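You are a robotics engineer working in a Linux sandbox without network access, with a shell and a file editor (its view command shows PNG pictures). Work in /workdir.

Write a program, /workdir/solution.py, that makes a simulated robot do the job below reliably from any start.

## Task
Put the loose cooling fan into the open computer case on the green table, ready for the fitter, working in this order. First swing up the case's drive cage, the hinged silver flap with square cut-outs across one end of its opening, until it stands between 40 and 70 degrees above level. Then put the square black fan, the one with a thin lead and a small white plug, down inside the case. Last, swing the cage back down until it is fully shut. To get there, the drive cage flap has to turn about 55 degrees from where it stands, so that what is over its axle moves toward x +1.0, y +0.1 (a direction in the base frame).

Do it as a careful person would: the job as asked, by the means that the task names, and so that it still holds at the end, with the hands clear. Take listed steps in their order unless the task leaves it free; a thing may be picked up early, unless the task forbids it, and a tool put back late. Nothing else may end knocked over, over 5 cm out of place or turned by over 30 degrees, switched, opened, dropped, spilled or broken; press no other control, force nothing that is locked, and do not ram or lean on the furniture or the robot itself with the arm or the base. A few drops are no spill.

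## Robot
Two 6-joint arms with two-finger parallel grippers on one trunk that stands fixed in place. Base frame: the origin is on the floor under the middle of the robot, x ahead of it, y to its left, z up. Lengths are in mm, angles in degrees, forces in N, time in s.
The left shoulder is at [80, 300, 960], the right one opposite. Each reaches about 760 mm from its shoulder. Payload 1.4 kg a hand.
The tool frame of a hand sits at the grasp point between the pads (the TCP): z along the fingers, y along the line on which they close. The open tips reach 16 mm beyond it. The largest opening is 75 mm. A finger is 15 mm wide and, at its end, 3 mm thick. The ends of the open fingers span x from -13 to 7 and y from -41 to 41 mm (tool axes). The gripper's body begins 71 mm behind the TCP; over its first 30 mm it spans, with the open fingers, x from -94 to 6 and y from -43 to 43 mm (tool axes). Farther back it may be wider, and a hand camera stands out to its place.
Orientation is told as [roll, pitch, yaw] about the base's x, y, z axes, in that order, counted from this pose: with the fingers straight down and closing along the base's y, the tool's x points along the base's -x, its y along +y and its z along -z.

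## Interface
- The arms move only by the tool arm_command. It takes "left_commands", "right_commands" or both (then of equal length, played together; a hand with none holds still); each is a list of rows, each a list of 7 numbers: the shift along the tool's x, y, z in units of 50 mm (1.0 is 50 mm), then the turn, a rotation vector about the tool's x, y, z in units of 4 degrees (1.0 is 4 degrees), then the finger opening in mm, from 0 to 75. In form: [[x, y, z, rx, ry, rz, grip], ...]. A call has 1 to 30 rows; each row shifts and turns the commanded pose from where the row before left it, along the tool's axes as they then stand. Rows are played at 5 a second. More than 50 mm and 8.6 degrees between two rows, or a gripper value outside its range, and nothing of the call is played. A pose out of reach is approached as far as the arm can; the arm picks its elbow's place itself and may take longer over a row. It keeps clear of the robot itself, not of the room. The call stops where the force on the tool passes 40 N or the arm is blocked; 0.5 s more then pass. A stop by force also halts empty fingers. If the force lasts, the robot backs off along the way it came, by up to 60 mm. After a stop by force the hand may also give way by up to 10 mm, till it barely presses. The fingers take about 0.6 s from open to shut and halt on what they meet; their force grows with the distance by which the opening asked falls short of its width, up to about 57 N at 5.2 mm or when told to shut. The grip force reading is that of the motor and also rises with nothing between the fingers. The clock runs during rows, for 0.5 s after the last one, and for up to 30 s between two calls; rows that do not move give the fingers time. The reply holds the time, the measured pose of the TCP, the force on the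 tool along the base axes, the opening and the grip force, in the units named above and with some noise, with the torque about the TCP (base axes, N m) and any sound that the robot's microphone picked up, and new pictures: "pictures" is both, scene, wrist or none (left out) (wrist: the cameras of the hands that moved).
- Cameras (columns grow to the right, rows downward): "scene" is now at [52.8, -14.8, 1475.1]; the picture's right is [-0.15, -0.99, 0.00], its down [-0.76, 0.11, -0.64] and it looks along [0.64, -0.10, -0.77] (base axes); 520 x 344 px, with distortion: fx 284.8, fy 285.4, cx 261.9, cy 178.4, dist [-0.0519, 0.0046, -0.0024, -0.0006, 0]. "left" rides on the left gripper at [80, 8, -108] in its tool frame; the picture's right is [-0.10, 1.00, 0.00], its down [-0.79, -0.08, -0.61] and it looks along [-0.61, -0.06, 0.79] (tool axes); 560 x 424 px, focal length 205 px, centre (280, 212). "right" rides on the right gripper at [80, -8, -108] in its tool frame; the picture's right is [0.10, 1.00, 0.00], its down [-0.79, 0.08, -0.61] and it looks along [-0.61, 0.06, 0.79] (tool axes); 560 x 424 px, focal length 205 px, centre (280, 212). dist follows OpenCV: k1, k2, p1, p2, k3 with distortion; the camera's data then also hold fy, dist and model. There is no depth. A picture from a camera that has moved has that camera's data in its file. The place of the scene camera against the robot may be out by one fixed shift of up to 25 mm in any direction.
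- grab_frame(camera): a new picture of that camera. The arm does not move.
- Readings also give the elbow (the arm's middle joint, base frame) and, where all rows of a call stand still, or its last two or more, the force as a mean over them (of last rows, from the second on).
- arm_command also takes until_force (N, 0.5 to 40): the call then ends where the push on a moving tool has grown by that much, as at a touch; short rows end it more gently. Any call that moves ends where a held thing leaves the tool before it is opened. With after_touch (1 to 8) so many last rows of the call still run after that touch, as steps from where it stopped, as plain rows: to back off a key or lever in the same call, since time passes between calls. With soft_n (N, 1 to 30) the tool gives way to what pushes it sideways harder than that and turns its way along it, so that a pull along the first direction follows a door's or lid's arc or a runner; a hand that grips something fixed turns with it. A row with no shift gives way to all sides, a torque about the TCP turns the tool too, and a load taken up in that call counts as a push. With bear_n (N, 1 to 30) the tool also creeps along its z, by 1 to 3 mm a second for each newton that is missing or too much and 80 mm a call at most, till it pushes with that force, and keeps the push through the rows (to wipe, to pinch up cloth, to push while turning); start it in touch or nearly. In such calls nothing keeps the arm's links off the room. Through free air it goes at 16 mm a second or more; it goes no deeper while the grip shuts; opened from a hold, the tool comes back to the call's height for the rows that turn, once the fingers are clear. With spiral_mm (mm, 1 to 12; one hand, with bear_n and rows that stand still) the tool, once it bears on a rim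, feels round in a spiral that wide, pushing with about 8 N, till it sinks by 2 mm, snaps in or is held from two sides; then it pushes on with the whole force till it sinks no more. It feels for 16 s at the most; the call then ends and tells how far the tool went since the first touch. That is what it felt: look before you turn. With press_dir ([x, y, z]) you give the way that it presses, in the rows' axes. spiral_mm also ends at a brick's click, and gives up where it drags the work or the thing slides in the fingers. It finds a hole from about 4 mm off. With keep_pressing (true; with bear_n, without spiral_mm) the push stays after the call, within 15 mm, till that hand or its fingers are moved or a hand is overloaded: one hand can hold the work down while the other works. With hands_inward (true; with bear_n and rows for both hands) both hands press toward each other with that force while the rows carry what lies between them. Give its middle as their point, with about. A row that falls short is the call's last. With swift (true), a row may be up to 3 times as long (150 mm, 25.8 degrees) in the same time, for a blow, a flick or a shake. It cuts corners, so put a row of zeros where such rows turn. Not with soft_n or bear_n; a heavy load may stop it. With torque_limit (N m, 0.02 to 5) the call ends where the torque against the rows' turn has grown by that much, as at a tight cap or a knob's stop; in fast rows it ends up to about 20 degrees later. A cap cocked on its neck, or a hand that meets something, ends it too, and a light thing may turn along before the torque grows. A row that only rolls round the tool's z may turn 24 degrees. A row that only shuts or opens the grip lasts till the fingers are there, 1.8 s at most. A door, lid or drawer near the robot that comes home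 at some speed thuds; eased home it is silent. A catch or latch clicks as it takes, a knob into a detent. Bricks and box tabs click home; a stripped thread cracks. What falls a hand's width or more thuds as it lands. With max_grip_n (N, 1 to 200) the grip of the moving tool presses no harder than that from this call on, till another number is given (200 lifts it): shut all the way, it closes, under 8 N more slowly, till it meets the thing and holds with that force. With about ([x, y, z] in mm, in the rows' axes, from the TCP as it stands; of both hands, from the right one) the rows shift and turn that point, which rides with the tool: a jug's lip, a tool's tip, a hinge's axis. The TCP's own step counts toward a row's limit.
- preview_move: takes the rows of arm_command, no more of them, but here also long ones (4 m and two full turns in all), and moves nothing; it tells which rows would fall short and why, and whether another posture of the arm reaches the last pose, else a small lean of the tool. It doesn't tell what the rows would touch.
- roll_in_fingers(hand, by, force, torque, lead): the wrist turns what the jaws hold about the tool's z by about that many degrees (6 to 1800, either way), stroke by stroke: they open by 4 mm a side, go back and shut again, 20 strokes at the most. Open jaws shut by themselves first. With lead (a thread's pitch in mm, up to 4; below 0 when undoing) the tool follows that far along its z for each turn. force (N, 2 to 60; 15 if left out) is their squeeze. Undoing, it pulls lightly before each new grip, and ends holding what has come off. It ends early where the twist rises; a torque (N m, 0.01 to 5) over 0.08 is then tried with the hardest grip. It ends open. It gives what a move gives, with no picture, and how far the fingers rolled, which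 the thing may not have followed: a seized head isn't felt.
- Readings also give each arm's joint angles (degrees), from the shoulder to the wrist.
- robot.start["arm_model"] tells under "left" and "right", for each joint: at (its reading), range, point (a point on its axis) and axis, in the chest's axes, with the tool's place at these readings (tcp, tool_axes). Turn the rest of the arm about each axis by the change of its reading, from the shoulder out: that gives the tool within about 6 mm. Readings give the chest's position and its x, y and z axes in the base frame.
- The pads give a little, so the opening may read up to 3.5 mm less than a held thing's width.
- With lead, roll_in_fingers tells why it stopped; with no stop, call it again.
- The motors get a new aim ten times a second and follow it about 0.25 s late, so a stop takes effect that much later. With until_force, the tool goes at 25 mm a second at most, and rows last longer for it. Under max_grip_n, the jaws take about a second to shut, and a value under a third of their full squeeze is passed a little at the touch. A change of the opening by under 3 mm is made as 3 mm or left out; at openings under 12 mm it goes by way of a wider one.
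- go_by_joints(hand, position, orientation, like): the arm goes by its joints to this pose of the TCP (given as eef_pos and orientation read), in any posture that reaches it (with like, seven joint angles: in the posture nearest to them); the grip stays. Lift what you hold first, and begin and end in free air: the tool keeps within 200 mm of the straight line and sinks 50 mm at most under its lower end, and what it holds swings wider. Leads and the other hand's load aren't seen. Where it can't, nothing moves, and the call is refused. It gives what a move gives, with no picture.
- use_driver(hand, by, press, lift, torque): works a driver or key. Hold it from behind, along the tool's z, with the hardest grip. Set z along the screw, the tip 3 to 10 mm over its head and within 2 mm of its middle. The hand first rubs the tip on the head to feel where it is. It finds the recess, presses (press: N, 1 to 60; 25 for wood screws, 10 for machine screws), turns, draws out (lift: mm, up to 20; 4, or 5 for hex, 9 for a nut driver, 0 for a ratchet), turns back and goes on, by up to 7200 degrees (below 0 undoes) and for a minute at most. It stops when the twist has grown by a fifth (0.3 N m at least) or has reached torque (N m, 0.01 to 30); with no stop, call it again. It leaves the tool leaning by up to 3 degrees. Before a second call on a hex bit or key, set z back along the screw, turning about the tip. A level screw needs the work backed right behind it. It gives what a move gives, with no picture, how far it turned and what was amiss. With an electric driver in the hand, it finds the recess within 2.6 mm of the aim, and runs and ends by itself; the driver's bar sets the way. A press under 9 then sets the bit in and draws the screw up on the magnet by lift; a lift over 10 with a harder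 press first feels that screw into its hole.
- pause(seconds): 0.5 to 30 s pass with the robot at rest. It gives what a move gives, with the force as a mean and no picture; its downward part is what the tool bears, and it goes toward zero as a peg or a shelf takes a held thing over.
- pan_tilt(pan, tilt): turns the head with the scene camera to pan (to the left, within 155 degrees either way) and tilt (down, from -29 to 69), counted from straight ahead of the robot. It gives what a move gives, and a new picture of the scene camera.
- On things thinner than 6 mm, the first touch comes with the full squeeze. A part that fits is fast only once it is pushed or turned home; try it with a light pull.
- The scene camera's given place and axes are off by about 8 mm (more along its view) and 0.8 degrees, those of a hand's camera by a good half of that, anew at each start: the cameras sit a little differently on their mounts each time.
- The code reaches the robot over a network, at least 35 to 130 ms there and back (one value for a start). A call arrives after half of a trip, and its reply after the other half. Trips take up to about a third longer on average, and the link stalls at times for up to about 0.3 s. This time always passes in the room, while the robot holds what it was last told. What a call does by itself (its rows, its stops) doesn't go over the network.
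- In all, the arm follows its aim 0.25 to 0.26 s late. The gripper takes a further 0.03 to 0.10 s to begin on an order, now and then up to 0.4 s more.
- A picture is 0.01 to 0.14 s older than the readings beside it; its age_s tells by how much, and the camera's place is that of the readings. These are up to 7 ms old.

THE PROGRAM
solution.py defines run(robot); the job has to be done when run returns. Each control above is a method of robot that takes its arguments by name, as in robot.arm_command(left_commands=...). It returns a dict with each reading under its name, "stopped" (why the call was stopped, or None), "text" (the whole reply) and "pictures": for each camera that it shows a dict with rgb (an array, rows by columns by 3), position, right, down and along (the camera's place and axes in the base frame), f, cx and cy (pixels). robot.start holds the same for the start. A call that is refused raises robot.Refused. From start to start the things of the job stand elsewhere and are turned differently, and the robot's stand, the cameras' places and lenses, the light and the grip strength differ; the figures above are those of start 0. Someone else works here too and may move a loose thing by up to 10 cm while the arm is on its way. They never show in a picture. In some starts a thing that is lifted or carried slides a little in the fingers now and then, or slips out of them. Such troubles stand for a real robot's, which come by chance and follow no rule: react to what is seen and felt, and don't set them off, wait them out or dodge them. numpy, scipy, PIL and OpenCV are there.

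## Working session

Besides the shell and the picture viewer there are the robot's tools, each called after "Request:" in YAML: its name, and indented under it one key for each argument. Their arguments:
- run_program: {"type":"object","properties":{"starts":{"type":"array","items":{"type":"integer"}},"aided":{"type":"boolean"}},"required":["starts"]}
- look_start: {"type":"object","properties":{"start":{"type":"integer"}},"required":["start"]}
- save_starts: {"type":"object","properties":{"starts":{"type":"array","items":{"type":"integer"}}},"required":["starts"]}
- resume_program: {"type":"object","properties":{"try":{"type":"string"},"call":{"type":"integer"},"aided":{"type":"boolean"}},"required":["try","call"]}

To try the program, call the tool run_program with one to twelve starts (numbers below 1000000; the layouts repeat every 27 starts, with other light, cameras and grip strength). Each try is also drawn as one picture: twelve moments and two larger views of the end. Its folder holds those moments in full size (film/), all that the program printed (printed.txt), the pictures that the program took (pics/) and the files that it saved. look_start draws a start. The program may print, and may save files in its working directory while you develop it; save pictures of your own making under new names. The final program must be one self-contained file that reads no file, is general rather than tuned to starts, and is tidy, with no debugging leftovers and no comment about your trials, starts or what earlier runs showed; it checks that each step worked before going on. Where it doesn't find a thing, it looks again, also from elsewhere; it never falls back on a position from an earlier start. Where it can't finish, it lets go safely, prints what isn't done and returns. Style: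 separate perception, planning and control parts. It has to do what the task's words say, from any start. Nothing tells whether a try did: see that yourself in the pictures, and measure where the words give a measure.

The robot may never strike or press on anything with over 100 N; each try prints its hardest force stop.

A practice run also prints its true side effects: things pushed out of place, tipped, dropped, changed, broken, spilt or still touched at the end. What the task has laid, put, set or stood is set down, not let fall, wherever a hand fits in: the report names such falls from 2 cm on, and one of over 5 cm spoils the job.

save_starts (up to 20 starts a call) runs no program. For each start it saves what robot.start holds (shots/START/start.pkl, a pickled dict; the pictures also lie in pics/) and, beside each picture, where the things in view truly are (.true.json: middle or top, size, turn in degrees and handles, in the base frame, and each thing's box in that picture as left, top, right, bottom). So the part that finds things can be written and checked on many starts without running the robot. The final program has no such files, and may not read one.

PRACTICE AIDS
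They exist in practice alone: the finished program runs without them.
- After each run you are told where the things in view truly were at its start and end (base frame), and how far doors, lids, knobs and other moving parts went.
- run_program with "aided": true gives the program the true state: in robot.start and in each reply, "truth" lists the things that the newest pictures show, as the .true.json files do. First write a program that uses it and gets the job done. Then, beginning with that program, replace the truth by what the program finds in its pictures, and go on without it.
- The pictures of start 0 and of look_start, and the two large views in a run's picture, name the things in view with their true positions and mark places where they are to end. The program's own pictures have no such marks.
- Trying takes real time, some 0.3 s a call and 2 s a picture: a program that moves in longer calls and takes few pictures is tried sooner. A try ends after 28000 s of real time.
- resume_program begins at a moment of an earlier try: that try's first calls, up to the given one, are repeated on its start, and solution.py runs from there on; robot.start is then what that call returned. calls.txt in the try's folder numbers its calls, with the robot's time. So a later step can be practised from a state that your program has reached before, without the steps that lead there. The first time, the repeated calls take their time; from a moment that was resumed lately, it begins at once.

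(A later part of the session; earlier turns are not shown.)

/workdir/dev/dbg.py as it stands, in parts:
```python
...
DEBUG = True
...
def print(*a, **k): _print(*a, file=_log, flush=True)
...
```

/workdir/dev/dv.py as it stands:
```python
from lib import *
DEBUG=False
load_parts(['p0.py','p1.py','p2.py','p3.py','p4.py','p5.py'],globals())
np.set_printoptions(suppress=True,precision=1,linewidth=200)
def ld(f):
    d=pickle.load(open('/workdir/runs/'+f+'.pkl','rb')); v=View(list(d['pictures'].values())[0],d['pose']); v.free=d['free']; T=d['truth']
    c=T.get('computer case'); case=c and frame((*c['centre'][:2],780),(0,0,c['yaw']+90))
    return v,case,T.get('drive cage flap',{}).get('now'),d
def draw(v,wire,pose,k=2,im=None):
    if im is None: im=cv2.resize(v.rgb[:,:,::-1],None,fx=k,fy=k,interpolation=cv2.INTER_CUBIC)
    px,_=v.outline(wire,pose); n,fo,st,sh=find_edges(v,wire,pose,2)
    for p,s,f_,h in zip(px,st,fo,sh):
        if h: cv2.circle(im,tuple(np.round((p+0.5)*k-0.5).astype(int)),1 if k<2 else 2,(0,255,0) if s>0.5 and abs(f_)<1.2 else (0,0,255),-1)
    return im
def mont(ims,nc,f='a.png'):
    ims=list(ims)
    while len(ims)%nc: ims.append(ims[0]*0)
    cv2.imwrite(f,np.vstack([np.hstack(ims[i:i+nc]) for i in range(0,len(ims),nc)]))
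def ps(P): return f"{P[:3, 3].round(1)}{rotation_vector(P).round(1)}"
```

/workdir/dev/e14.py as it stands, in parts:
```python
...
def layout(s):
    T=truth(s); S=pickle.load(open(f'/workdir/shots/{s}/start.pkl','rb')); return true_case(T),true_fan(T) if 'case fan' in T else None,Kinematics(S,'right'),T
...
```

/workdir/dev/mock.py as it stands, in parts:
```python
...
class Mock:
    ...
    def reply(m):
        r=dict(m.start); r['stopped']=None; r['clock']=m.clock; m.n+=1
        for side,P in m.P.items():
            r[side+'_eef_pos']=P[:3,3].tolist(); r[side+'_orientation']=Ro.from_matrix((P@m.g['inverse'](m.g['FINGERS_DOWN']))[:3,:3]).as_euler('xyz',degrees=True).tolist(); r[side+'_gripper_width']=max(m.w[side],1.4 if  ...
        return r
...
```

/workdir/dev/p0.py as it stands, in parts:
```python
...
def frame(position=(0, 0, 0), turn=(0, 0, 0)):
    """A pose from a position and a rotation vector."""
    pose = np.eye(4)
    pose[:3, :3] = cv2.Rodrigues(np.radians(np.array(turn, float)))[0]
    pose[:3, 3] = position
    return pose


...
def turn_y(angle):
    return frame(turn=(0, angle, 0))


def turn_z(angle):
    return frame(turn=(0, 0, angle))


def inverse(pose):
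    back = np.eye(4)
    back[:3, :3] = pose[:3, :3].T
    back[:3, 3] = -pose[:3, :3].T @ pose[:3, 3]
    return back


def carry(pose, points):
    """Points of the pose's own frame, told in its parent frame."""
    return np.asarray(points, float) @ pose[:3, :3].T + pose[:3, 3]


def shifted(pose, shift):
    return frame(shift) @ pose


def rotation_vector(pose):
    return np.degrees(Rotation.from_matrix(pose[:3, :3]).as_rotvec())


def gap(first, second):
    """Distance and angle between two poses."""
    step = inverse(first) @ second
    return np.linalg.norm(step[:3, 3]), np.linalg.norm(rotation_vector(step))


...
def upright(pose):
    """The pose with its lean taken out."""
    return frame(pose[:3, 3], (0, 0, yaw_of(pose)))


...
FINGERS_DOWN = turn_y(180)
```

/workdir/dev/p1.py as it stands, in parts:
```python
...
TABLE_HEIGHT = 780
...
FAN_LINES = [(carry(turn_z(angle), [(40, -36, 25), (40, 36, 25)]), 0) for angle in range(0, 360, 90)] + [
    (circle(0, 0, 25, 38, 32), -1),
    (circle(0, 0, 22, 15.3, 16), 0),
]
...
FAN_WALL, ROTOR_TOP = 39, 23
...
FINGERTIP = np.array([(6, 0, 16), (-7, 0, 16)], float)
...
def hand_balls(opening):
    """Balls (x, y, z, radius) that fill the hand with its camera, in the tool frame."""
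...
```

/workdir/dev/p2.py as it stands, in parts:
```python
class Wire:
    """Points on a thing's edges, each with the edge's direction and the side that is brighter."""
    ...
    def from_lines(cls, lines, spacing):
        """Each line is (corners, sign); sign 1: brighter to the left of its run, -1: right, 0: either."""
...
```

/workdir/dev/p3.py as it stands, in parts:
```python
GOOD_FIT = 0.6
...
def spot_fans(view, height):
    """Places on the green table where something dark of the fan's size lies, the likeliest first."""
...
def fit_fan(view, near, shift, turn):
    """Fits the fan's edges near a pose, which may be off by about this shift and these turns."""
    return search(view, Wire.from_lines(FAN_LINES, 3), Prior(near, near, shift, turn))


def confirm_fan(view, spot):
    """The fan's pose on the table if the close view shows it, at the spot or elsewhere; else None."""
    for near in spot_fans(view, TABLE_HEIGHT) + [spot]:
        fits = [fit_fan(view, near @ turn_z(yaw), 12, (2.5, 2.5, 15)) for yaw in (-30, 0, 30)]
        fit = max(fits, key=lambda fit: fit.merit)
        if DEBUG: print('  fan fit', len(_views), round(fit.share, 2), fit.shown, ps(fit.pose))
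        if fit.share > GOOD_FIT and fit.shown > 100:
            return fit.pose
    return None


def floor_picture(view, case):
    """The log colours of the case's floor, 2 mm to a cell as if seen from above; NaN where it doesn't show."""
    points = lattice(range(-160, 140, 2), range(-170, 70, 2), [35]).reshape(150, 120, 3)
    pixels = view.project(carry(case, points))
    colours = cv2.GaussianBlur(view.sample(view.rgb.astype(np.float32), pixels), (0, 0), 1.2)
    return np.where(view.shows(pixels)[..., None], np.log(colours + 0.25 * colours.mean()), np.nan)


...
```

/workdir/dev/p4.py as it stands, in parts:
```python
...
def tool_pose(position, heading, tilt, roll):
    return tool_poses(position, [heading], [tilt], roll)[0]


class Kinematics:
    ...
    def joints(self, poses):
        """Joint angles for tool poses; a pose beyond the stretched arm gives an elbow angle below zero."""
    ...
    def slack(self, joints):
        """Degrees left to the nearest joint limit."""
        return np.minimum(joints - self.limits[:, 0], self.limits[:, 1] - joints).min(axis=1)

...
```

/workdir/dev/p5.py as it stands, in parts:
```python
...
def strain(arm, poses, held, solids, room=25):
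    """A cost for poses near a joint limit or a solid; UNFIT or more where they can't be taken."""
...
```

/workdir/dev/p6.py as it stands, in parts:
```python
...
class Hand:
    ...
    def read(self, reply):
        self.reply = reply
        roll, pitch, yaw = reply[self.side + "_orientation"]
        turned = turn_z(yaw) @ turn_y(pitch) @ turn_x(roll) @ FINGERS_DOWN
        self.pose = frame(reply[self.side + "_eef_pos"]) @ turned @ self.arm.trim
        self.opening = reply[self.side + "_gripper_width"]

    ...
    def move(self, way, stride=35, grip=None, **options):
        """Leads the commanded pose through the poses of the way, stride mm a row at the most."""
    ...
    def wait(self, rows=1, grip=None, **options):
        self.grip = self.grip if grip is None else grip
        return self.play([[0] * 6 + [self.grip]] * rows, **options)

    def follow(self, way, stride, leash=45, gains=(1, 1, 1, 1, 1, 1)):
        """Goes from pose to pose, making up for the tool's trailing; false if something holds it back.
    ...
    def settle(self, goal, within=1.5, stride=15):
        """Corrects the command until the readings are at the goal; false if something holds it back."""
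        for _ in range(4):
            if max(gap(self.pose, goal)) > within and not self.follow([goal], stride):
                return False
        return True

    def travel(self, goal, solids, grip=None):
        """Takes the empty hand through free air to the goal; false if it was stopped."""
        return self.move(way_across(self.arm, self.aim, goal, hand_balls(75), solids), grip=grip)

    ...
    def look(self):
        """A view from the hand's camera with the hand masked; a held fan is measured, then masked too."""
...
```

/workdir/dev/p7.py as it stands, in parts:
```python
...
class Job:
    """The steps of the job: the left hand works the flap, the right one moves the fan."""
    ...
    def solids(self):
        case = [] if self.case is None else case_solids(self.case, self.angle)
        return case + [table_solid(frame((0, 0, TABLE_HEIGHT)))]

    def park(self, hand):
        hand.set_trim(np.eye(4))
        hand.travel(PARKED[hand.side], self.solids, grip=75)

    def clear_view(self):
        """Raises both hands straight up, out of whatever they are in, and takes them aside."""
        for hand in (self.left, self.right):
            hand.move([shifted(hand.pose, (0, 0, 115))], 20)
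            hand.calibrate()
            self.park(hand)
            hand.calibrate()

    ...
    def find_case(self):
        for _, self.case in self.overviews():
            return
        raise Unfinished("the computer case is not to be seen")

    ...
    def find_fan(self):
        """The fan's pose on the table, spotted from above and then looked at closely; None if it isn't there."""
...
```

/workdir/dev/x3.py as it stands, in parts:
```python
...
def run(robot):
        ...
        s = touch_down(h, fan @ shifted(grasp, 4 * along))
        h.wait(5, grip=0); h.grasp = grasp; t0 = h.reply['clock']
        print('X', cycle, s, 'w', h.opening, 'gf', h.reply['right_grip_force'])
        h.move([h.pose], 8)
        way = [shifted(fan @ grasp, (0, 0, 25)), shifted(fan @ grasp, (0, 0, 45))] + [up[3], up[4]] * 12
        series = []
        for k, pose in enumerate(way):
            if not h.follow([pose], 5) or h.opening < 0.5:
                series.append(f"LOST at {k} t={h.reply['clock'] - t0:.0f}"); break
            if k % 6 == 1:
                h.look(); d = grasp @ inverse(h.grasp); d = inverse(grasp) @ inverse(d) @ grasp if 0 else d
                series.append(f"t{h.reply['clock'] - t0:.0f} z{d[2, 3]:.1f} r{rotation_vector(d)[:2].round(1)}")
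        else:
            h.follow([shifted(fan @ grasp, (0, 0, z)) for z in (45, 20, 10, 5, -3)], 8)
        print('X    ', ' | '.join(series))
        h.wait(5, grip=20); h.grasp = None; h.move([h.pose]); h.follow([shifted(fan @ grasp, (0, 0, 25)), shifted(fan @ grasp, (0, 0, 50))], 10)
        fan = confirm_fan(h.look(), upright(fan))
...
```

Request:
run_program:
  starts: [55,59,57,61]
  aided: true

```text
start 55: the program ran to its end; ended at 313 s after 232 calls; force stops 0; side effects: none; picture: runs/023_start55/film.png
truly, at the start (base frame, mm): drive cage flap middle [747.0, 86.0, 932.0], turned to -0.0 degrees (shut 0.0, open 95.0); case fan middle [535.0, -217.0, 792.0], turned -17.0 degrees; computer case middle [656.0, 99.0, 860.0], turned -86.0 degrees; fan lead middle [528.0, -287.0, 781.0]; fan rotor middle [535.0, -217.0, 794.0], turned to -0.0 degrees (shut 0.0, open 360.0); power supply fan rotor middle [481.0, 209.0, 883.0], turned to 0.0 degrees (shut 0.0, open 360.0); fan plug middle [570.0, -303.0, 783.0], turned 180.0 degrees; kitchen scale tare button middle [544.0, 365.0, 799.0], slid to -0.0 (shut 0.0, open 2.0); card slot cover middle [491.0, -23.0, 841.0], turned -86.0 degrees; kitchen scale middle [630.0, 420.0, 789.0], turned -90.0 degrees; processor fan rotor middle [587.0, 73.0, 844.0], turned to -0.0 degrees (shut 0.0, open 360.0); dust brush middle [777.0, -410.0, 786.0], turned -180.0 degrees; pass stamp middle [780.0, -230.0, 815.0], turned -100.0 degrees; low-profile memory module middle [659.0, 79.0, 805.0], turned -86.0 degrees; top grey drawer cabinet drawer middle [628.0, -430.0, 537.0], slid to 0.0 (shut 0.0, open 315.0)
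truly, at the end (base frame, mm): drive cage flap middle [747.0, 86.0, 932.0], turned to -0.0 degrees (shut 0.0, open 95.0); case fan middle [534.0, -225.0, 792.0], turned -14.0 degrees; computer case middle [656.0, 99.0, 860.0], turned -86.0 degrees; fan rotor middle [534.0, -225.0, 794.0], turned to 211.1 degrees (shut 0.0, open 360.0); fan lead middle [517.0, -326.0, 782.0]; fan plug middle [542.0, -371.0, 782.0], turned 135.0 degrees; card slot cover middle [491.0, -23.0, 841.0], turned -86.0 degrees; pass stamp middle [780.0, -230.0, 815.0], turned -100.0 degrees; dust brush middle [777.0, -410.0, 786.0], turned -180.0 degrees; processor fan rotor middle [587.0, 73.0, 844.0], turned to -0.0 degrees (shut 0.0, open 360.0); power supply fan rotor middle [481.0, 209.0, 883.0], turned to 0.0 degrees (shut 0.0, open 360.0); low-profile memory module middle [659.0, 79.0, 805.0], turned -86.0 degrees; kitchen scale tare button middle [544.0, 365.0, 799.0], slid to -0.0 (shut 0.0, open 2.0); top grey drawer cabinet drawer middle [628.0, -430.0, 537.0], slid to 0.0 (shut 0.0, open 315.0); top blue drawer cabinet drawer middle [628.0, -90.0, 537.0], slid to 0.0 (shut 0.0, open 315.0); graphics card middle [792.0, -542.0, 787.0], turned -180.0 degrees
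truly, parts that move: drive cage flap turns from 0 (shut) to 95 (open) degrees: -0 at the start, -0 to -0 on the way, -0 at the end; fan rotor turns from 0 (shut) to 360 (open) degrees: -0 at the start, -0.2 to 213 on the way, 211.1 at the end; power supply fan rotor turns from 0 (shut) to 360 (open) degrees: 0 at the start, 0 to 0 on the way, 0 at the end; kitchen scale tare button slides from 0 (shut) to 2 (open) mm: -0 at the start, -0 to -0 on the way, -0 at the end; processor fan rotor turns from 0 (shut) to 360 (open) degrees: -0 at the start, -0 to -0 on the way, -0 at the end; top grey drawer cabinet drawer slides from 0 (shut) to 315 (open) mm: 0 at the start, 0 to 0 on the way, 0 at the end; top blue drawer cabinet drawer slides from 0 (shut) to 315 (open) mm: 0 at the start, 0 to 0 on the way, 0 at the end; second blue drawer cabinet drawer slides from 0 (shut) to 315 (open) mm: 0 at the start, 0 to 0 on the way, 0 at the end

start 59: the program ran to its end; ended at 223 s after 160 calls; force stops 0; side effects: case fan was let fall 3 cm into its place; picture: runs/023_start59/film.png
truly, at the start (base frame, mm): drive cage flap middle [775.0, 61.0, 932.0], turned to -0.0 degrees (shut 0.0, open 95.0); case fan middle [664.0, -275.0, 792.0], turned -43.0 degrees; computer case middle [685.0, 82.0, 860.0], turned -90.0 degrees; power supply fan rotor middle [519.0, 204.0, 883.0], turned to 0.0 degrees (shut 0.0, open 360.0); kitchen scale tare button middle [544.0, 365.0, 799.0], slid to -0.0 (shut 0.0, open 2.0); fan plug middle [570.0, -303.0, 782.0], turned -180.0 degrees; fan lead middle [577.0, -252.0, 790.0]; kitchen scale middle [630.0, 420.0, 789.0], turned -90.0 degrees; fan rotor middle [664.0, -275.0, 794.0], turned to -0.0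 degrees (shut 0.0, open 360.0); card slot cover middle [512.0, -28.0, 841.0], turned -90.0 degrees; processor fan rotor middle [614.0, 61.0, 844.0], turned to -0.0 degrees (shut 0.0, open 360.0); low-profile memory module middle [687.0, 62.0, 805.0], turned -90.0 degrees; pass stamp middle [780.0, -230.0, 815.0], turned -100.0 degrees; dust brush middle [777.0, -410.0, 786.0], turned -180.0 degrees; top grey drawer cabinet drawer middle [628.0, -430.0, 537.0], slid to 0.0 (shut 0.0, open 315.0)
truly, at the end (base frame, mm): drive cage flap middle [775.0, 61.0, 932.0], turned to -0.0 degrees (shut 0.0, open 95.0); case fan middle [609.0, -294.0, 795.0], turned -36.0 degrees; computer case middle [685.0, 82.0, 860.0], turned -90.0 degrees; fan rotor middle [609.0, -294.0, 797.0], turned to -835.4 degrees (shut 0.0, open 360.0); fan lead middle [534.0, -272.0, 790.0]; pass stamp middle [780.0, -230.0, 815.0], turned -100.0 degrees; dust brush middle [777.0, -410.0, 786.0], turned -180.0 degrees; card slot cover middle [512.0, -28.0, 841.0], turned -90.0 degrees; graphics card middle [792.0, -542.0, 787.0], turned -180.0 degrees; top grey drawer cabinet drawer middle [628.0, -430.0, 537.0], slid to 0.0 (shut 0.0, open 315.0); processor fan rotor middle [614.0, 61.0, 844.0], turned to -0.0 degrees (shut 0.0, open 360.0); kitchen scale tare button middle [544.0, 365.0, 799.0], slid to -0.0 (shut 0.0, open 2.0); low-profile memory module middle [687.0, 62.0, 805.0], turned -90.0 degrees; top blue drawer cabinet drawer middle [628.0, -90.0, 537.0], slid to 0.0 (shut 0.0, open 315.0); power supply fan rotor middle [519.0, 204.0, 883.0], turned to 0.0 degrees (shut 0.0, open 360.0); spare slot cover middle [986.0, -209.0, 791.0], turned 177.0 degrees
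truly, parts that move: drive cage flap turns from 0 (shut) to 95 (open) degrees: -0 at the start, -0 to -0 on the way, -0 at the end; power supply fan rotor turns from 0 (shut) to 360 (open) degrees: 0 at the start, 0 to 0 on the way, 0 at the end; kitchen scale tare button slides from 0 (shut) to 2 (open) mm: -0 at the start, -0 to -0 on the way, -0 at the end; fan rotor turns from 0 (shut) to 360 (open) degrees: -0 at the start, -859.4 to 5 on the way, -835.4 at the end; processor fan rotor turns from 0 (shut) to 360 (open) degrees: -0 at the start, -0 to -0 on the way, -0 at the end; top grey drawer cabinet drawer slides from 0 (shut) to 315 (open) mm: 0 at the start, 0 to 0 on the way, 0 at the end; top blue drawer cabinet drawer slides from 0 (shut) to 315 (open) mm: 0 at the start, 0 to 0 on the way, 0 at the end

start 57: the program ran to its end; ended at 62 s after 35 calls; force stops 0; side effects: none; picture: runs/023_start57/film.png
truly, at the start (base frame, mm): drive cage flap middle [775.0, 61.0, 932.0], turned to -0.0 degrees (shut 0.0, open 95.0); case fan middle [597.0, -178.0, 794.0], turned 169.0 degrees; computer case middle [685.0, 82.0, 860.0], turned -90.0 degrees; power supply fan rotor middle [519.0, 204.0, 883.0], turned to 0.0 degrees (shut 0.0, open 360.0); fan plug middle [570.0, -303.0, 782.0], turned 180.0 degrees; fan lead middle [591.0, -209.0, 783.0]; fan rotor middle [596.0, -178.0, 796.0], turned to 0.0 degrees (shut 0.0, open 360.0); kitchen scale middle [630.0, 420.0, 789.0], turned -90.0 degrees; card slot cover middle [512.0, -28.0, 841.0], turned -90.0 degrees; processor fan rotor middle [614.0, 61.0, 844.0], turned to -0.0 degrees (shut 0.0, open 360.0); low-profile memory module middle [687.0, 62.0, 805.0], turned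 -90.0 degrees; dust brush middle [777.0, -410.0, 786.0], turned -180.0 degrees; pass stamp middle [780.0, -230.0, 815.0], turned -100.0 degrees; top grey drawer cabinet drawer middle [628.0, -430.0, 537.0], slid to 0.0 (shut 0.0, open 315.0)
truly, at the end (base frame, mm): drive cage flap middle [775.0, 61.0, 932.0], turned to -0.0 degrees (shut 0.0, open 95.0); case fan middle [590.0, -181.0, 794.0], turned 169.0 degrees; computer case middle [685.0, 82.0, 860.0], turned -90.0 degrees; fan rotor middle [590.0, -181.0, 796.0], turned to 8.0 degrees (shut 0.0, open 360.0); fan lead middle [586.0, -211.0, 783.0]; fan plug middle [570.0, -305.0, 783.0], turned 180.0 degrees; pass stamp middle [780.0, -230.0, 815.0], turned -100.0 degrees; card slot cover middle [512.0, -28.0, 841.0], turned -90.0 degrees; dust brush middle [777.0, -410.0, 786.0], turned -180.0 degrees; processor fan rotor middle [614.0, 61.0, 844.0], turned to -0.0 degrees (shut 0.0, open 360.0); low-profile memory module middle [687.0, 62.0, 805.0], turned -90.0 degrees; top blue drawer cabinet drawer middle [628.0, -90.0, 537.0], slid to 0.0 (shut 0.0, open 315.0); kitchen scale tare button middle [544.0, 365.0, 799.0], slid to -0.0 (shut 0.0, open 2.0); power supply fan rotor middle [519.0, 204.0, 883.0], turned to 0.0 degrees (shut 0.0, open 360.0); graphics card middle [792.0, -542.0, 787.0], turned -180.0 degrees; top grey drawer cabinet drawer middle [628.0, -430.0, 537.0], slid to 0.0 (shut 0.0, open 315.0)
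truly, parts that move: drive cage flap turns from 0 (shut) to 95 (open) degrees: -0 at the start, -0 to -0 on the way, -0 at the end; power supply fan rotor turns from 0 (shut) to 360 (open) degrees: 0 at the start, 0 to 0 on the way, 0 at the end; fan rotor turns from 0 (shut) to 360 (open) degrees: 0 at the start, 0 to 9.2 on the way, 8 at the end; processor fan rotor turns from 0 (shut) to 360 (open) degrees: -0 at the start, -0 to -0 on the way, -0 at the end; top grey drawer cabinet drawer slides from 0 (shut) to 315 (open) mm: 0 at the start, 0 to 0 on the way, 0 at the end; kitchen scale tare button slides from 0 (shut) to 2 (open) mm: -0 at the start, -0 to -0 on the way, -0 at the end; top blue drawer cabinet drawer slides from 0 (shut) to 315 (open) mm: 0 at the start, 0 to 0 on the way, 0 at the end

start 61: the program ran to its end; ended at 241 s after 156 calls; force stops 0; side effects: case fan was dropped, not set down; case fan was let fall 6 cm into its place; picture: runs/023_start61/film.png
truly, at the start (base frame, mm): drive cage flap middle [775.0, 61.0, 932.0], turned to -0.0 degrees (shut 0.0, open 95.0); case fan middle [565.0, -172.0, 792.0], turned -61.0 degrees; computer case middle [685.0, 82.0, 860.0], turned -90.0 degrees; power supply fan rotor middle [519.0, 204.0, 883.0], turned to 0.0 degrees (shut 0.0, open 360.0); fan lead middle [514.0, -234.0, 781.0]; kitchen scale tare button middle [544.0, 365.0, 799.0], slid to -0.0 (shut 0.0, open 2.0); fan plug middle [570.0, -304.0, 783.0], turned 180.0 degrees; fan rotor middle [565.0, -172.0, 794.0], turned to -0.0 degrees (shut 0.0, open 360.0); kitchen scale middle [630.0, 420.0, 789.0], turned -90.0 degrees; card slot cover middle [512.0, -28.0, 841.0], turned -90.0 degrees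; processor fan rotor middle [614.0, 61.0, 844.0], turned to -0.0 degrees (shut 0.0, open 360.0); low-profile memory module middle [687.0, 62.0, 805.0], turned -90.0 degrees; dust brush middle [777.0, -410.0, 786.0], turned -180.0 degrees; pass stamp middle [780.0, -230.0, 815.0], turned -100.0 degrees; top grey drawer cabinet drawer middle [628.0, -430.0, 537.0], slid to 0.0 (shut 0.0, open 315.0)
truly, at the end (base frame, mm): drive cage flap middle [775.0, 61.0, 932.0], turned to -0.0 degrees (shut 0.0, open 95.0); case fan middle [587.0, -182.0, 792.0], turned -50.0 degrees; computer case middle [685.0, 82.0, 860.0], turned -90.0 degrees; fan rotor middle [587.0, -182.0, 794.0], turned to -625.0 degrees (shut 0.0, open 360.0); fan lead middle [519.0, -244.0, 781.0]; fan plug middle [570.0, -304.0, 783.0], turned 177.0 degrees; card slot cover middle [512.0, -28.0, 841.0], turned -90.0 degrees; pass stamp middle [780.0, -230.0, 815.0], turned -100.0 degrees; processor fan rotor middle [614.0, 61.0, 844.0], turned to -0.0 degrees (shut 0.0, open 360.0); dust brush middle [777.0, -410.0, 786.0], turned -180.0 degrees; low-profile memory module middle [687.0, 62.0, 805.0], turned -90.0 degrees; top blue drawer cabinet drawer middle [628.0, -90.0, 537.0], slid to 0.0 (shut 0.0, open 315.0); kitchen scale tare button middle [544.0, 365.0, 799.0], slid to -0.0 (shut 0.0, open 2.0); power supply fan rotor middle [519.0, 204.0, 883.0], turned to 0.0 degrees (shut 0.0, open 360.0); top grey drawer cabinet drawer middle [628.0, -430.0, 537.0], slid to 0.0 (shut 0.0, open 315.0); spare slot cover middle [986.0, -209.0, 791.0], turned 177.0 degrees
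truly, parts that move: drive cage flap turns from 0 (shut) to 95 (open) degrees: -0 at the start, -0 to -0 on the way, -0 at the end; power supply fan rotor turns from 0 (shut) to 360 (open) degrees: 0 at the start, 0 to 0 on the way, 0 at the end; kitchen scale tare button slides from 0 (shut) to 2 (open) mm: -0 at the start, -0 to -0 on the way, -0 at the end; fan rotor turns from 0 (shut) to 360 (open) degrees: -0 at the start, -625 to 34 on the way, -625 at the end; processor fan rotor turns from 0 (shut) to 360 (open) degrees: -0 at the start, -0 to -0 on the way, -0 at the end; top grey drawer cabinet drawer slides from 0 (shut) to 315 (open) mm: 0 at the start, 0 to 0 on the way, 0 at the end; top blue drawer cabinet drawer slides from 0 (shut) to 315 (open) mm: 0 at the start, 0 to 0 on the way, 0 at the end; second blue drawer cabinet drawer slides from 0 (shut) to 315 (open) mm: 0 at the start, 0 to 0 on the way, 0 at the end
```

```bash
cd /workdir/runs; for d in 023*; do echo $d $(grep -c TEXT $d/log.txt); grep "^X\|^grasp" $d/log.txt | cut -c1-200; cat $d/printed.txt | tail -4; done
```

```text
023_start55 0
grasp (0, 0, -5) 12
X 0 td [ 1.2  1.  -0.5] [ -4.4  -1.7 -13.1] w 1.4 gf 56.1
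X     LOST at 0 t=4
X 1 td [ 0.6  0.3 -0.9] [ -0.5   0.5 -16.9] w 1.4 gf 55.8
X     t6 z-0.1 r[-1.5  2. ] | t16 z-0.5 r[-2.6  2.5] | t25 z-1.7 r[-3.7  1.9] | t34 z-2.1 r[-3.9  1.9] | t44 z-2.3 r[-4.2  1.9]
X 2 td [ 0.1  0.3 -1.5] [ -1.5   0.8 -16.1] w 1.4 gf 56.1
X     t5 z-0.2 r[-1.4  0.7] | t16 z-0.2 r[-1.8  1.1] | t25 z-0.3 r[-2.3  1.2] | t34 z-0.3 r[-2.8  1.3] | t44 z-0.5 r[-2.7  1.3]
X 3 td [ 0.1  0.1 -1.9] [  1.1   1.2 -16.6] w 1.4 gf 56.5
X     t5 z-0.0 r[-1.2  0.9] | t16 z0.1 r[-2.   1.3] | t26 z0.2 r[-2.6  1.3] | t36 z-0.2 r[-2.3  1.4] | t45 z-1.2 r[-3.3  0.5]
023_start57 0
grasp (0, 0, -25) 20
X 0 td [ 4.5 -0.  -1.4] [-19.2  -0.8 -18.5] w 1.3 gf 55.2
X     LOST at 0 t=4
X far
023_start59 0
grasp (270, 0, -35) 26
X 0 td [ 2.  -0.9  1.3] [ -6.3   2.1 -14.3] w 1.2 gf 52.9
X     LOST at 0 t=3
X 1 td [1.4 0.1 2.2] [ -8.3   5.  -15.4] w 1.2 gf 52.6
X     t5 z0.0 r[0. 0.] | LOST at 2 t=10
X 2 td [ 3.3 -1.   2.6] [ -9.5   1.6 -15.6] w 1.2 gf 52.7
X     t6 z0.0 r[0. 0.] | t15 z0.0 r[0. 0.] | t23 z0.0 r[0. 0.] | t31 z0.0 r[0. 0.] | t39 z0.0 r[0. 0.]
X 3 td [ 2.2 -1.1  2.2] [ -7.1   2.7 -18. ] w 1.2 gf 51.7
X     t6 z-3.1 r[2.  2.4] | LOST at 2 t=8
023_start61 0
grasp (0, 0, -25) 18
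X 0 td [ 1.8  0.4 -1. ] [-10.8  -2.3 -14.1] w 1.1 gf 50.6
X     LOST at 1 t=5
X 1 td [ 2.8  0.3 -0.6] [ -9.4  -1.5 -15.8] w 1.1 gf 51.0
X     LOST at 1 t=4
X 2 td [ 2.7  0.4 -1. ] [ -5.9  -2.2 -15.3] w 1.1 gf 50.8
X     t6 z-0.6 r[-1.6  0.8] | t17 z-1.5 r[-3.   0.9] | t28 z-1.9 r[-3.7  0.8] | t38 z-2.3 r[-4.1  0.9] | t48 z-2.4 r[-4.5  0.8]
X 3 td [ 1.9  1.  -1.1] [ -7.6  -0.7 -16.4] w 1.1 gf 50.7
X     t6 z-1.2 r[-2.1  0.2] | t17 z-5.2 r[-8.1 -0.4] | LOST at 8 t=20
```

```bash
cd /workdir/dev; cat > x4.py <<'E'


def grip_pose(angle, radius, lean):
    pose = FINGERS_DOWN @ turn_y(lean)
    tips = carry(pose, FINGERTIP)
    lowest = tips[tips[:, 2].argmin()]
    middle = tips.mean(axis=0) + min(1, abs(lean) / 20) * (lowest - tips.mean(axis=0))
    return turn_z(angle) @ shifted(pose, (-middle[0], -radius, ROTOR_TOP - lowest[2]))

def sag(h, fan_in_hand, angle):
    h.grasp = None; v = h.look(); near = h.pose @ fan_in_hand
    fit = fit_fan(v, near, 4, 4); d = turn_z(-angle) @ inverse(near) @ fit.pose @ turn_z(angle)
    return f"({fit.share:.2f} x{d[0, 3]:.1f} z{carry(d, (0, -39, 23))[2] - 23:.1f} r{rotation_vector(d)[0]:.1f} w{h.opening})"

def press(h, goal, tech, along, wide):
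    if tech == 'old':
        h.settle(shifted(goal, (0, 0, 6))); h.move([shifted(h.aim, (0, 0, -18))], 3)
    elif tech == 'back':
        g = shifted(goal, 6 * along)
        h.follow([shifted(g, (0, 0, z)) for z in (15, 11, 8, 5)], 10); h.follow([shifted(g, (0, 0, -12))], 3)
    elif tech.startswith('bear'):
        g = shifted(goal, 4 * along)
        h.follow([shifted(g, (0, 0, z)) for z in (15, 11, 8, 5)], 10)
        d = h.arm.trim[:3, :3] @ h.aim[:3, :3].T @ np.array([0, 0, -1.])
        h.wait(8, bear_n=float(tech[4:]), press_dir=[float(x) for x in d])
        s = f"{(h.pose - goal)[:3, 3].round(1)} F{h.reply['right_force']}"
        h.wait(6, grip=0, bear_n=float(tech[4:]), press_dir=[float(x) for x in d]); h.aim = h.pose
        print('   reply', h.reply['text'][:400].replace('\n', ' | '))
        return s
    s = f"{(h.pose - goal)[:3, 3].round(1)} {(h.aim - h.pose)[:3, 3].round(0)}"
    h.wait(5, grip=0)
    return s

def trials(robot, plan, home=None):
    job = Job(robot); job.clear_view(); job.find_case(); h = job.right
    fan = job.find_fan(); home = fan[:3, 3] if home is None else np.array([*home, fan[2, 3]])
    for kind, lean, tech in plan:
        radius, first, wide = (39, 0, 20) if kind == 'wall' else (47, 45, 36)
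        cost = lambda a: strain(h.arm, np.array([shifted(fan @ grip_pose(a, radius, lean), (0, 0, z)) for z in (-10, 50)]), hand_balls(40), job.solids[:-1]).sum()
        angle = min(range(first, 360, 90), key=cost)
        if cost(angle) > 100: print('X', kind, lean, tech, 'unreachable'); continue
        grasp = grip_pose(angle, radius, lean)
        h.travel(shifted(fan @ grasp, (0, 0, 45)), job.solids, grip=40)
        for height, shift in ((40, 10), (20, 4)):
            h.settle(shifted(fan @ grasp, (0, 0, height)))
            fit = fit_fan(h.look(), fan, shift, 2.5); fan = fit.pose
        if fit.share < 0.5: print('X no fit'); return
        h.wait(3, grip=wide)
        along = np.cross((fan @ grasp)[:3, 1], (0, 0, 1)); along *= np.sign(along @ (fan @ grasp)[:3, 0])
        s = press(h, fan @ grasp, tech, along, wide); t0 = h.reply['clock']
        s += f' w{h.opening}'
        h.move([shifted(h.aim, (0, 0, 25))], 8)
        goal = shifted(fan @ grasp, (home - fan[:3, 3]) * (1, 1, 0))
        if strain(h.arm, np.array([shifted(goal, (0, 0, z)) for z in (-10, 55)]), hand_balls(40), job.solids[:-1]).sum() > 100: goal = fan @ grasp
        way = [shifted(fan @ grasp, (0, 0, 35))] + [shifted(goal, (0, 0, z)) for z in (35, 50) * 7]
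        for k, pose in enumerate(way):
            if h.opening < 0.5 or not h.follow([pose], 8) or h.opening < 0.5:
                s += f" LOST at {k} t={h.reply['clock'] - t0:.0f}"; break
            if k in (0, 14): s += ' ' + sag(h, inverse(grasp), angle)
        else:
            h.follow([shifted(goal, (0, 0, z)) for z in (20, 10, 5, -3)], 8); fan = goal @ inverse(grasp)
        print('X', kind, lean, tech, s)
        h.wait(5, grip=wide); h.move([h.pose]); p = h.pose; h.follow([shifted(p, (0, 0, 15)), shifted(p, (0, 0, 30))], 10)
        fan = confirm_fan(h.look(), upright(fan))
        if fan is None:
            job.park(h); fan = job.find_fan()
        if fan is None: print('X gone'); return

def run(robot):
    trials(robot, [('wall', -25, 'old'), ('corner', -25, 'back'), ('corner', -12, 'back'), ('corner', -3, 'back'), ('wall', -25, 'bear4'), ('wall', -25, 'back'), ('wall', -12, 'old'),
                   ('corner', -25, 'back'), ('corner', -12, 'back'), ('corner', -3, 'back'), ('wall', -25, 'bear8'), ('wall', -25, 'old')], home=(505, -200))
E
./mk.sh p0.py p1.py p2.py p3.py p4.py p5.py p6.py dbg.py p7.py x4.py
```

```text
(no output)
```

Request:
run_program:
  starts: [55]
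  aided: true

```text
start 55: the program ran to its end; ended at 50 s after 28 calls; force stops 0; side effects: none; picture: runs/024_start55/film.png
truly, at the start (base frame, mm): drive cage flap middle [747.0, 86.0, 932.0], turned to -0.0 degrees (shut 0.0, open 95.0); case fan middle [535.0, -217.0, 792.0], turned -17.0 degrees; computer case middle [656.0, 99.0, 860.0], turned -86.0 degrees; fan lead middle [528.0, -287.0, 781.0]; fan rotor middle [535.0, -217.0, 794.0], turned to -0.0 degrees (shut 0.0, open 360.0); power supply fan rotor middle [481.0, 209.0, 883.0], turned to 0.0 degrees (shut 0.0, open 360.0); fan plug middle [570.0, -303.0, 783.0], turned 180.0 degrees; kitchen scale tare button middle [544.0, 365.0, 799.0], slid to -0.0 (shut 0.0, open 2.0); card slot cover middle [491.0, -23.0, 841.0], turned -86.0 degrees; kitchen scale middle [630.0, 420.0, 789.0], turned -90.0 degrees; processor fan rotor middle [587.0, 73.0, 844.0], turned to -0.0 degrees (shut 0.0, open 360.0); dust brush middle [777.0, -410.0, 786.0], turned -180.0 degrees; pass stamp middle [780.0, -230.0, 815.0], turned -100.0 degrees; low-profile memory module middle [659.0, 79.0, 805.0], turned -86.0 degrees; top grey drawer cabinet drawer middle [628.0, -430.0, 537.0], slid to 0.0 (shut 0.0, open 315.0)
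truly, at the end (base frame, mm): drive cage flap middle [747.0, 86.0, 932.0], turned to -0.0 degrees (shut 0.0, open 95.0); case fan middle [519.0, -218.0, 792.0], turned -17.0 degrees; computer case middle [656.0, 99.0, 860.0], turned -86.0 degrees; fan rotor middle [519.0, -218.0, 794.0], turned to -271.1 degrees (shut 0.0, open 360.0); fan lead middle [522.0, -286.0, 781.0]; fan plug middle [570.0, -304.0, 783.0], turned 180.0 degrees; card slot cover middle [491.0, -23.0, 841.0], turned -86.0 degrees; pass stamp middle [780.0, -230.0, 815.0], turned -100.0 degrees; dust brush middle [777.0, -410.0, 786.0], turned -180.0 degrees; processor fan rotor middle [587.0, 73.0, 844.0], turned to -0.0 degrees (shut 0.0, open 360.0); power supply fan rotor middle [481.0, 209.0, 883.0], turned to 0.0 degrees (shut 0.0, open 360.0); low-profile memory module middle [659.0, 79.0, 805.0], turned -86.0 degrees; kitchen scale tare button middle [544.0, 365.0, 799.0], slid to -0.0 (shut 0.0, open 2.0); top blue drawer cabinet drawer middle [628.0, -90.0, 537.0], slid to 0.0 (shut 0.0, open 315.0); top grey drawer cabinet drawer middle [628.0, -430.0, 537.0], slid to 0.0 (shut 0.0, open 315.0); graphics card middle [792.0, -542.0, 787.0], turned -180.0 degrees
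truly, parts that move: drive cage flap turns from 0 (shut) to 95 (open) degrees: -0 at the start, -0 to -0 on the way, -0 at the end; fan rotor turns from 0 (shut) to 360 (open) degrees: -0 at the start, -271.1 to 21.3 on the way, -271.1 at the end; power supply fan rotor turns from 0 (shut) to 360 (open) degrees: 0 at the start, 0 to 0 on the way, 0 at the end; kitchen scale tare button slides from 0 (shut) to 2 (open) mm: -0 at the start, -0 to -0 on the way, -0 at the end; processor fan rotor turns from 0 (shut) to 360 (open) degrees: -0 at the start, -0 to -0 on the way, -0 at the end; top grey drawer cabinet drawer slides from 0 (shut) to 315 (open) mm: 0 at the start, 0 to 0 on the way, 0 at the end; top blue drawer cabinet drawer slides from 0 (shut) to 315 (open) mm: 0 at the start, 0 to 0 on the way, 0 at the end
```

```bash
cd /workdir/runs; for d in 024*; do echo $d $(grep -c TEXT $d/log.txt); grep "^X" $d/log.txt | cut -c1-200; grep -m1 reply $d/log.txt; cat $d/printed.txt | tail -4; done
```

```text
024_start55 0
X wall -25 old [ 8.5  0.1 -0.5] [-12.  -2. -18.] w1.4 LOST at 0 t=3
X corner -25 back unreachable
X corner -12 back unreachable
X corner -3 back unreachable
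X wall -25 bear4 unreachable
X wall -25 back unreachable
X wall -12 old unreachable
X corner -25 back unreachable
X corner -12 back unreachable
X corner -3 back unreachable
X wall -25 bear8 unreachable
X wall -25 old unreachable
```

```bash
cd /workdir/dev; tail -n 22 ../runs/024_start55/log.txt | grep -v "^X" | cut -c1-150; cat > e20.py <<'E'
from e14 import *
np.set_printoptions(suppress=True,precision=0,linewidth=200)
C,F,K,T=layout(1); print(K.limits.T, K.lengths, K.root)
for z in (820,870):
  for r in range(340,680,40):
    ok=[t for t in range(-30,91,5) if K.slack(K.joints(tool_pose((80+r,-300,z),0,t,0)[None]))[0]>2]
    print(z,r,ok[:1],ok[-1:])
E
python3 e20.py
```

```text
   spot [ 552 -210] 0.96
   spot [ 768 -542] 0.87
   spot [ 884 -518] 0.49
  fan fit 3 0.72 192 [ 541.8 -211.9  783. ][  0.5  -1.6 -20.1]
   true [535.0, -217.0, 792.0] y-17.0 t0 plug [570.0, -303.0, 783.0]
STOPPED right stopped in row 5 (right hand): the held thing left the tool; the commanded pose is now the measured one [-0.3, 0.7, -0.1]
   spot [ 776 -550] 0.96
   spot [ 544 -210] 0.9
   spot [ 948 -174] 0.8
  fan fit 6 0.72 192 [ 768.  -552.3  778.3][-0.6  1.5 -8.8]
[[-148.  -88.   15.  -74.  -89. -118.]
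 [ 173.  118.  161.  102.   87.  118.]] [ 20. 264. 252.  74.] [  60. -300.  960.]
820 340 [-20] [70]
820 380 [-15] [70]
820 420 [-5] [75]
820 460 [5] [80]
820 500 [15] [85]
820 540 [20] [90]
820 580 [30] [90]
820 620 [40] [90]
820 660 [50] [90]
870 340 [-15] [75]
870 380 [-10] [80]
870 420 [0] [80]
870 460 [5] [85]
870 500 [15] [90]
870 540 [25] [90]
870 580 [35] [90]
870 620 [45] [90]
870 660 [55] [90]
```

```bash
cd /workdir/dev; cat > e21.py <<'E'
from dv import *
v,case,fl,d=ld('024_start55/v06')
W=Wire.from_lines(FAN_LINES,3)
im=draw(v,W,frame((768,-552.3,778.3),(-0.6,1.5,-8.8)),k=2)
v2,_,_,_=ld('024_start55/v02')
im2=cv2.resize(v2.rgb[:,:,::-1],(1120,741))
cv2.imwrite('a.png',np.vstack([im,im2]))
for s in spot_fans(v,780):
    fits=[fit_fan(v,s@turn_z(y),12,(2.5,2.5,15)) for y in (-30,0,30)]; f=max(fits,key=lambda f:f.merit); print(s[:2,3],f.share,f.shown,ps(f.pose))
E
python3 e21.py
```

```text
[ 776. -550.] 0.7221850057529448 192 [ 768.  -552.3  778.3][-0.6  1.5 -8.8]
[ 544. -210.] 0.8360830615275666 192 [ 528.2 -213.7  785.6][  2.1  -2.4 -18.9]
[ 948. -174.] 0.4916751050550377 106 [ 948.5 -180.   770. ][-1.   3.2  8.4]
```

View /workdir/dev/a.png

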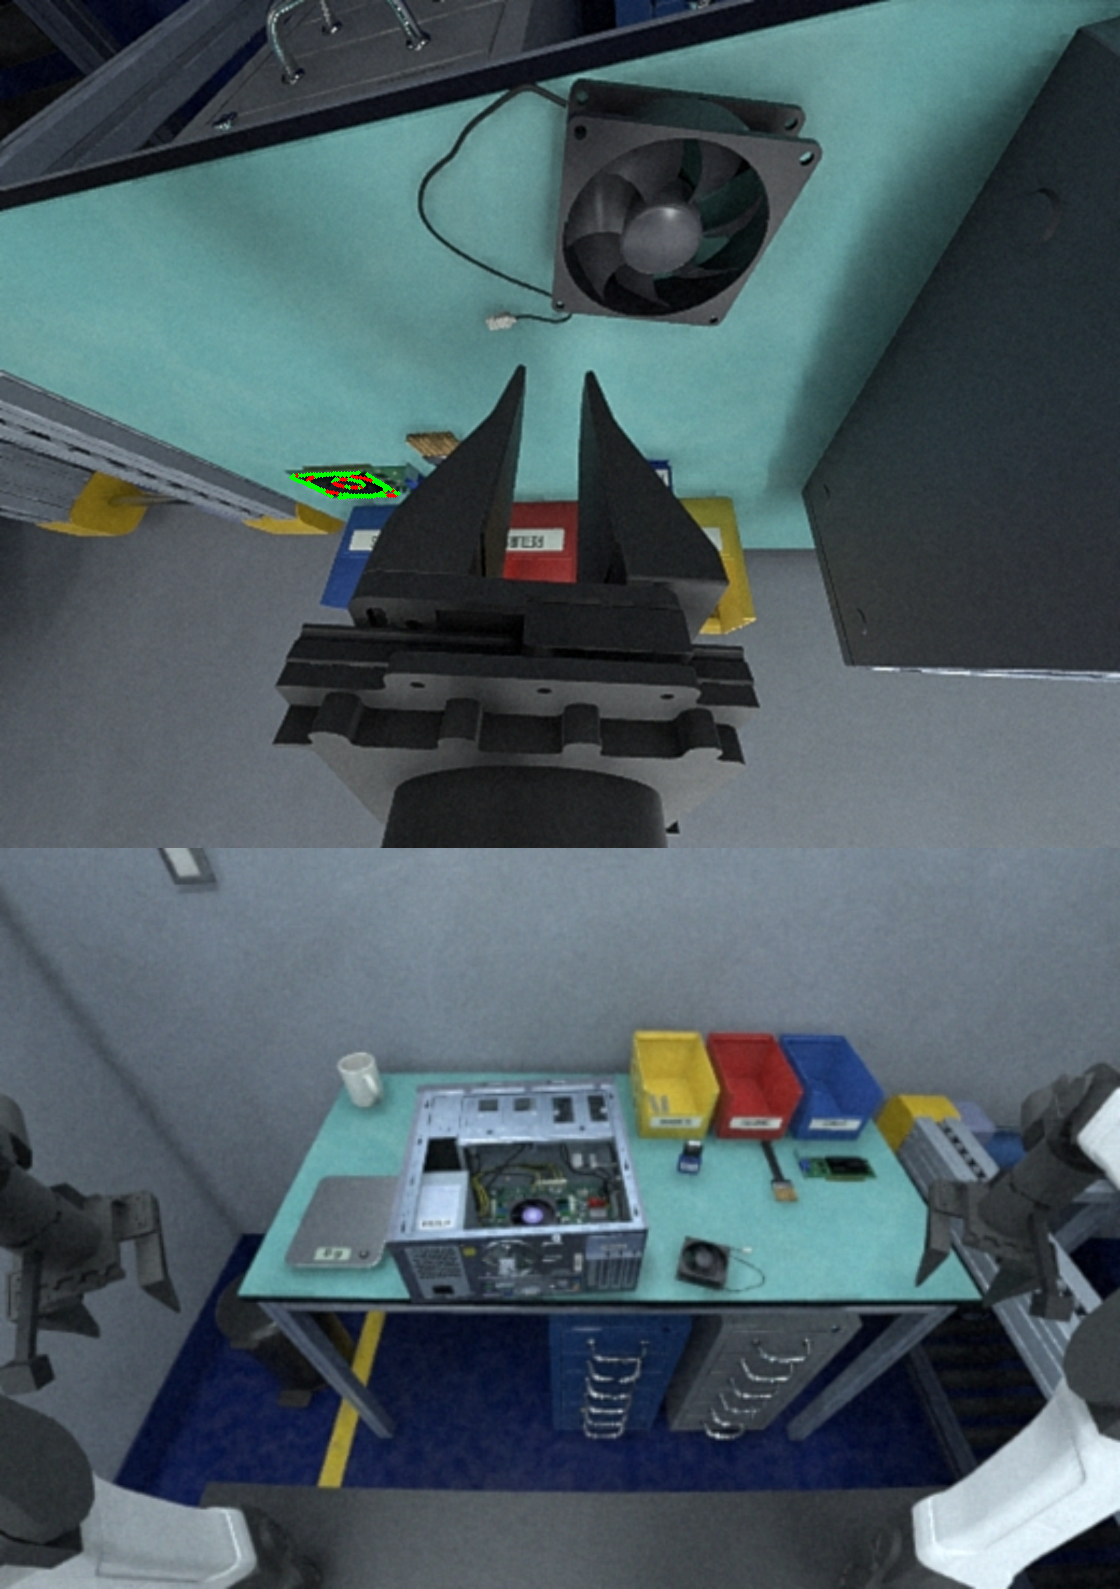

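```bash
cd /workdir/dev; python3 - <<'E'
s=open('p3.py').read()
old=s[s.index('def confirm_fan'):s.index('def floor_picture')]
new='''def confirm_fan(view, spot):
    """The fan's pose on the table if the view shows it from close by, at the spot or elsewhere; else None."""
    for near in spot_fans(view, TABLE_HEIGHT) + [spot]:
        if gap(view.pose, near)[0] < 340:
            fits = [fit_fan(view, near @ turn_z(yaw), 12, (2.5, 2.5, 15)) for yaw in (-30, 0, 30)]
            fit = max(fits, key=lambda fit: fit.merit)
            if DEBUG: print('  fan fit', len(_views), round(fit.share, 2), fit.shown, ps(fit.pose), round(gap(view.pose, near)[0]))
            if fit.share > GOOD_FIT and fit.shown > 100:
                return fit.pose
    return None


'''
open('p3.py','w').write(s.replace(old,new))
s=open('x4.py').read()
open('x4.py','w').write(s.replace('home=(505, -200)','home=(450, -160)'))
E
./mk.sh p0.py p1.py p2.py p3.py p4.py p5.py p6.py dbg.py p7.py x4.py
```

```text
(no output)
```

Request:
run_program:
  starts: [56]
  aided: true

```text
start 56: the program ran to its end; ended at 585 s after 426 calls; force stops 0; side effects: none; picture: runs/025_start56/film.png
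truly, at the start (base frame, mm): drive cage flap middle [613.0, 296.0, 932.0], turned to -0.0 degrees (shut 0.0, open 95.0); case fan middle [564.0, -46.0, 792.0], turned -151.0 degrees; computer case middle [522.0, 309.0, 860.0], turned -85.0 degrees; processor fan rotor middle [453.0, 283.0, 844.0], turned to -0.0 degrees (shut 0.0, open 360.0); card slot cover middle [358.0, 186.0, 841.0], turned -85.0 degrees; power supply fan rotor middle [346.0, 417.0, 883.0], turned to 0.0 degrees (shut 0.0, open 360.0); low-profile memory module middle [525.0, 289.0, 805.0], turned -85.0 degrees; fan plug middle [470.0, -104.0, 783.0], turned -180.0 degrees; dust brush middle [677.0, -210.0, 786.0], turned -180.0 degrees; graphics card middle [692.0, -342.0, 787.0], turned -180.0 degrees; fan rotor middle [564.0, -46.0, 794.0], turned to -0.0 degrees (shut 0.0, open 360.0); fan lead middle [502.0, -14.0, 781.0]; top grey drawer cabinet drawer middle [528.0, -230.0, 537.0], slid to 0.0 (shut 0.0, open 315.0); pass stamp middle [680.0, -30.0, 815.0], turned -100.0 degrees; top blue drawer cabinet drawer middle [528.0, 110.0, 537.0], slid to 0.0 (shut 0.0, open 315.0)
truly, at the end (base frame, mm): drive cage flap middle [613.0, 296.0, 932.0], turned to -0.0 degrees (shut 0.0, open 95.0); case fan middle [446.0, -163.0, 792.0], turned -151.0 degrees; computer case middle [522.0, 309.0, 860.0], turned -85.0 degrees; fan rotor middle [446.0, -163.0, 794.0], turned to -295.5 degrees (shut 0.0, open 360.0); fan lead middle [426.0, -72.0, 782.0]; power supply fan rotor middle [346.0, 417.0, 883.0], turned to 0.0 degrees (shut 0.0, open 360.0); dust brush middle [677.0, -210.0, 786.0], turned -180.0 degrees; pass stamp middle [680.0, -30.0, 815.0], turned -100.0 degrees; graphics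 card middle [692.0, -342.0, 787.0], turned -180.0 degrees; top grey drawer cabinet drawer middle [528.0, -230.0, 537.0], slid to 0.0 (shut 0.0, open 315.0); kitchen scale tare button middle [444.0, 565.0, 799.0], slid to -0.0 (shut 0.0, open 2.0); processor fan rotor middle [453.0, 283.0, 844.0], turned to -0.0 degrees (shut 0.0, open 360.0); card slot cover middle [358.0, 186.0, 841.0], turned -85.0 degrees; low-profile memory module middle [525.0, 289.0, 805.0], turned -85.0 degrees; kitchen scale middle [530.0, 620.0, 789.0], turned -90.0 degrees; second grey drawer cabinet drawer middle [528.0, -230.0, 441.0], slid to 0.0 (shut 0.0, open 315.0)
truly, parts that move: drive cage flap turns from 0 (shut) to 95 (open) degrees: -0 at the start, -0 to -0 on the way, -0 at the end; processor fan rotor turns from 0 (shut) to 360 (open) degrees: -0 at the start, -0 to -0 on the way, -0 at the end; power supply fan rotor turns from 0 (shut) to 360 (open) degrees: 0 at the start, 0 to 0 on the way, 0 at the end; fan rotor turns from 0 (shut) to 360 (open) degrees: -0 at the start, -535.3 to 2.4 on the way, -295.5 at the end; top grey drawer cabinet drawer slides from 0 (shut) to 315 (open) mm: 0 at the start, 0 to 0 on the way, 0 at the end; top blue drawer cabinet drawer slides from 0 (shut) to 315 (open) mm: 0 at the start, 0 to 0 on the way, 0 at the end; kitchen scale tare button slides from 0 (shut) to 2 (open) mm: -0 at the start, -0 to -0 on the way, -0 at the end; second grey drawer cabinet drawer slides from 0 (shut) to 315 (open) mm: 0 at the start, 0 to 0 on the way, 0 at the end
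```

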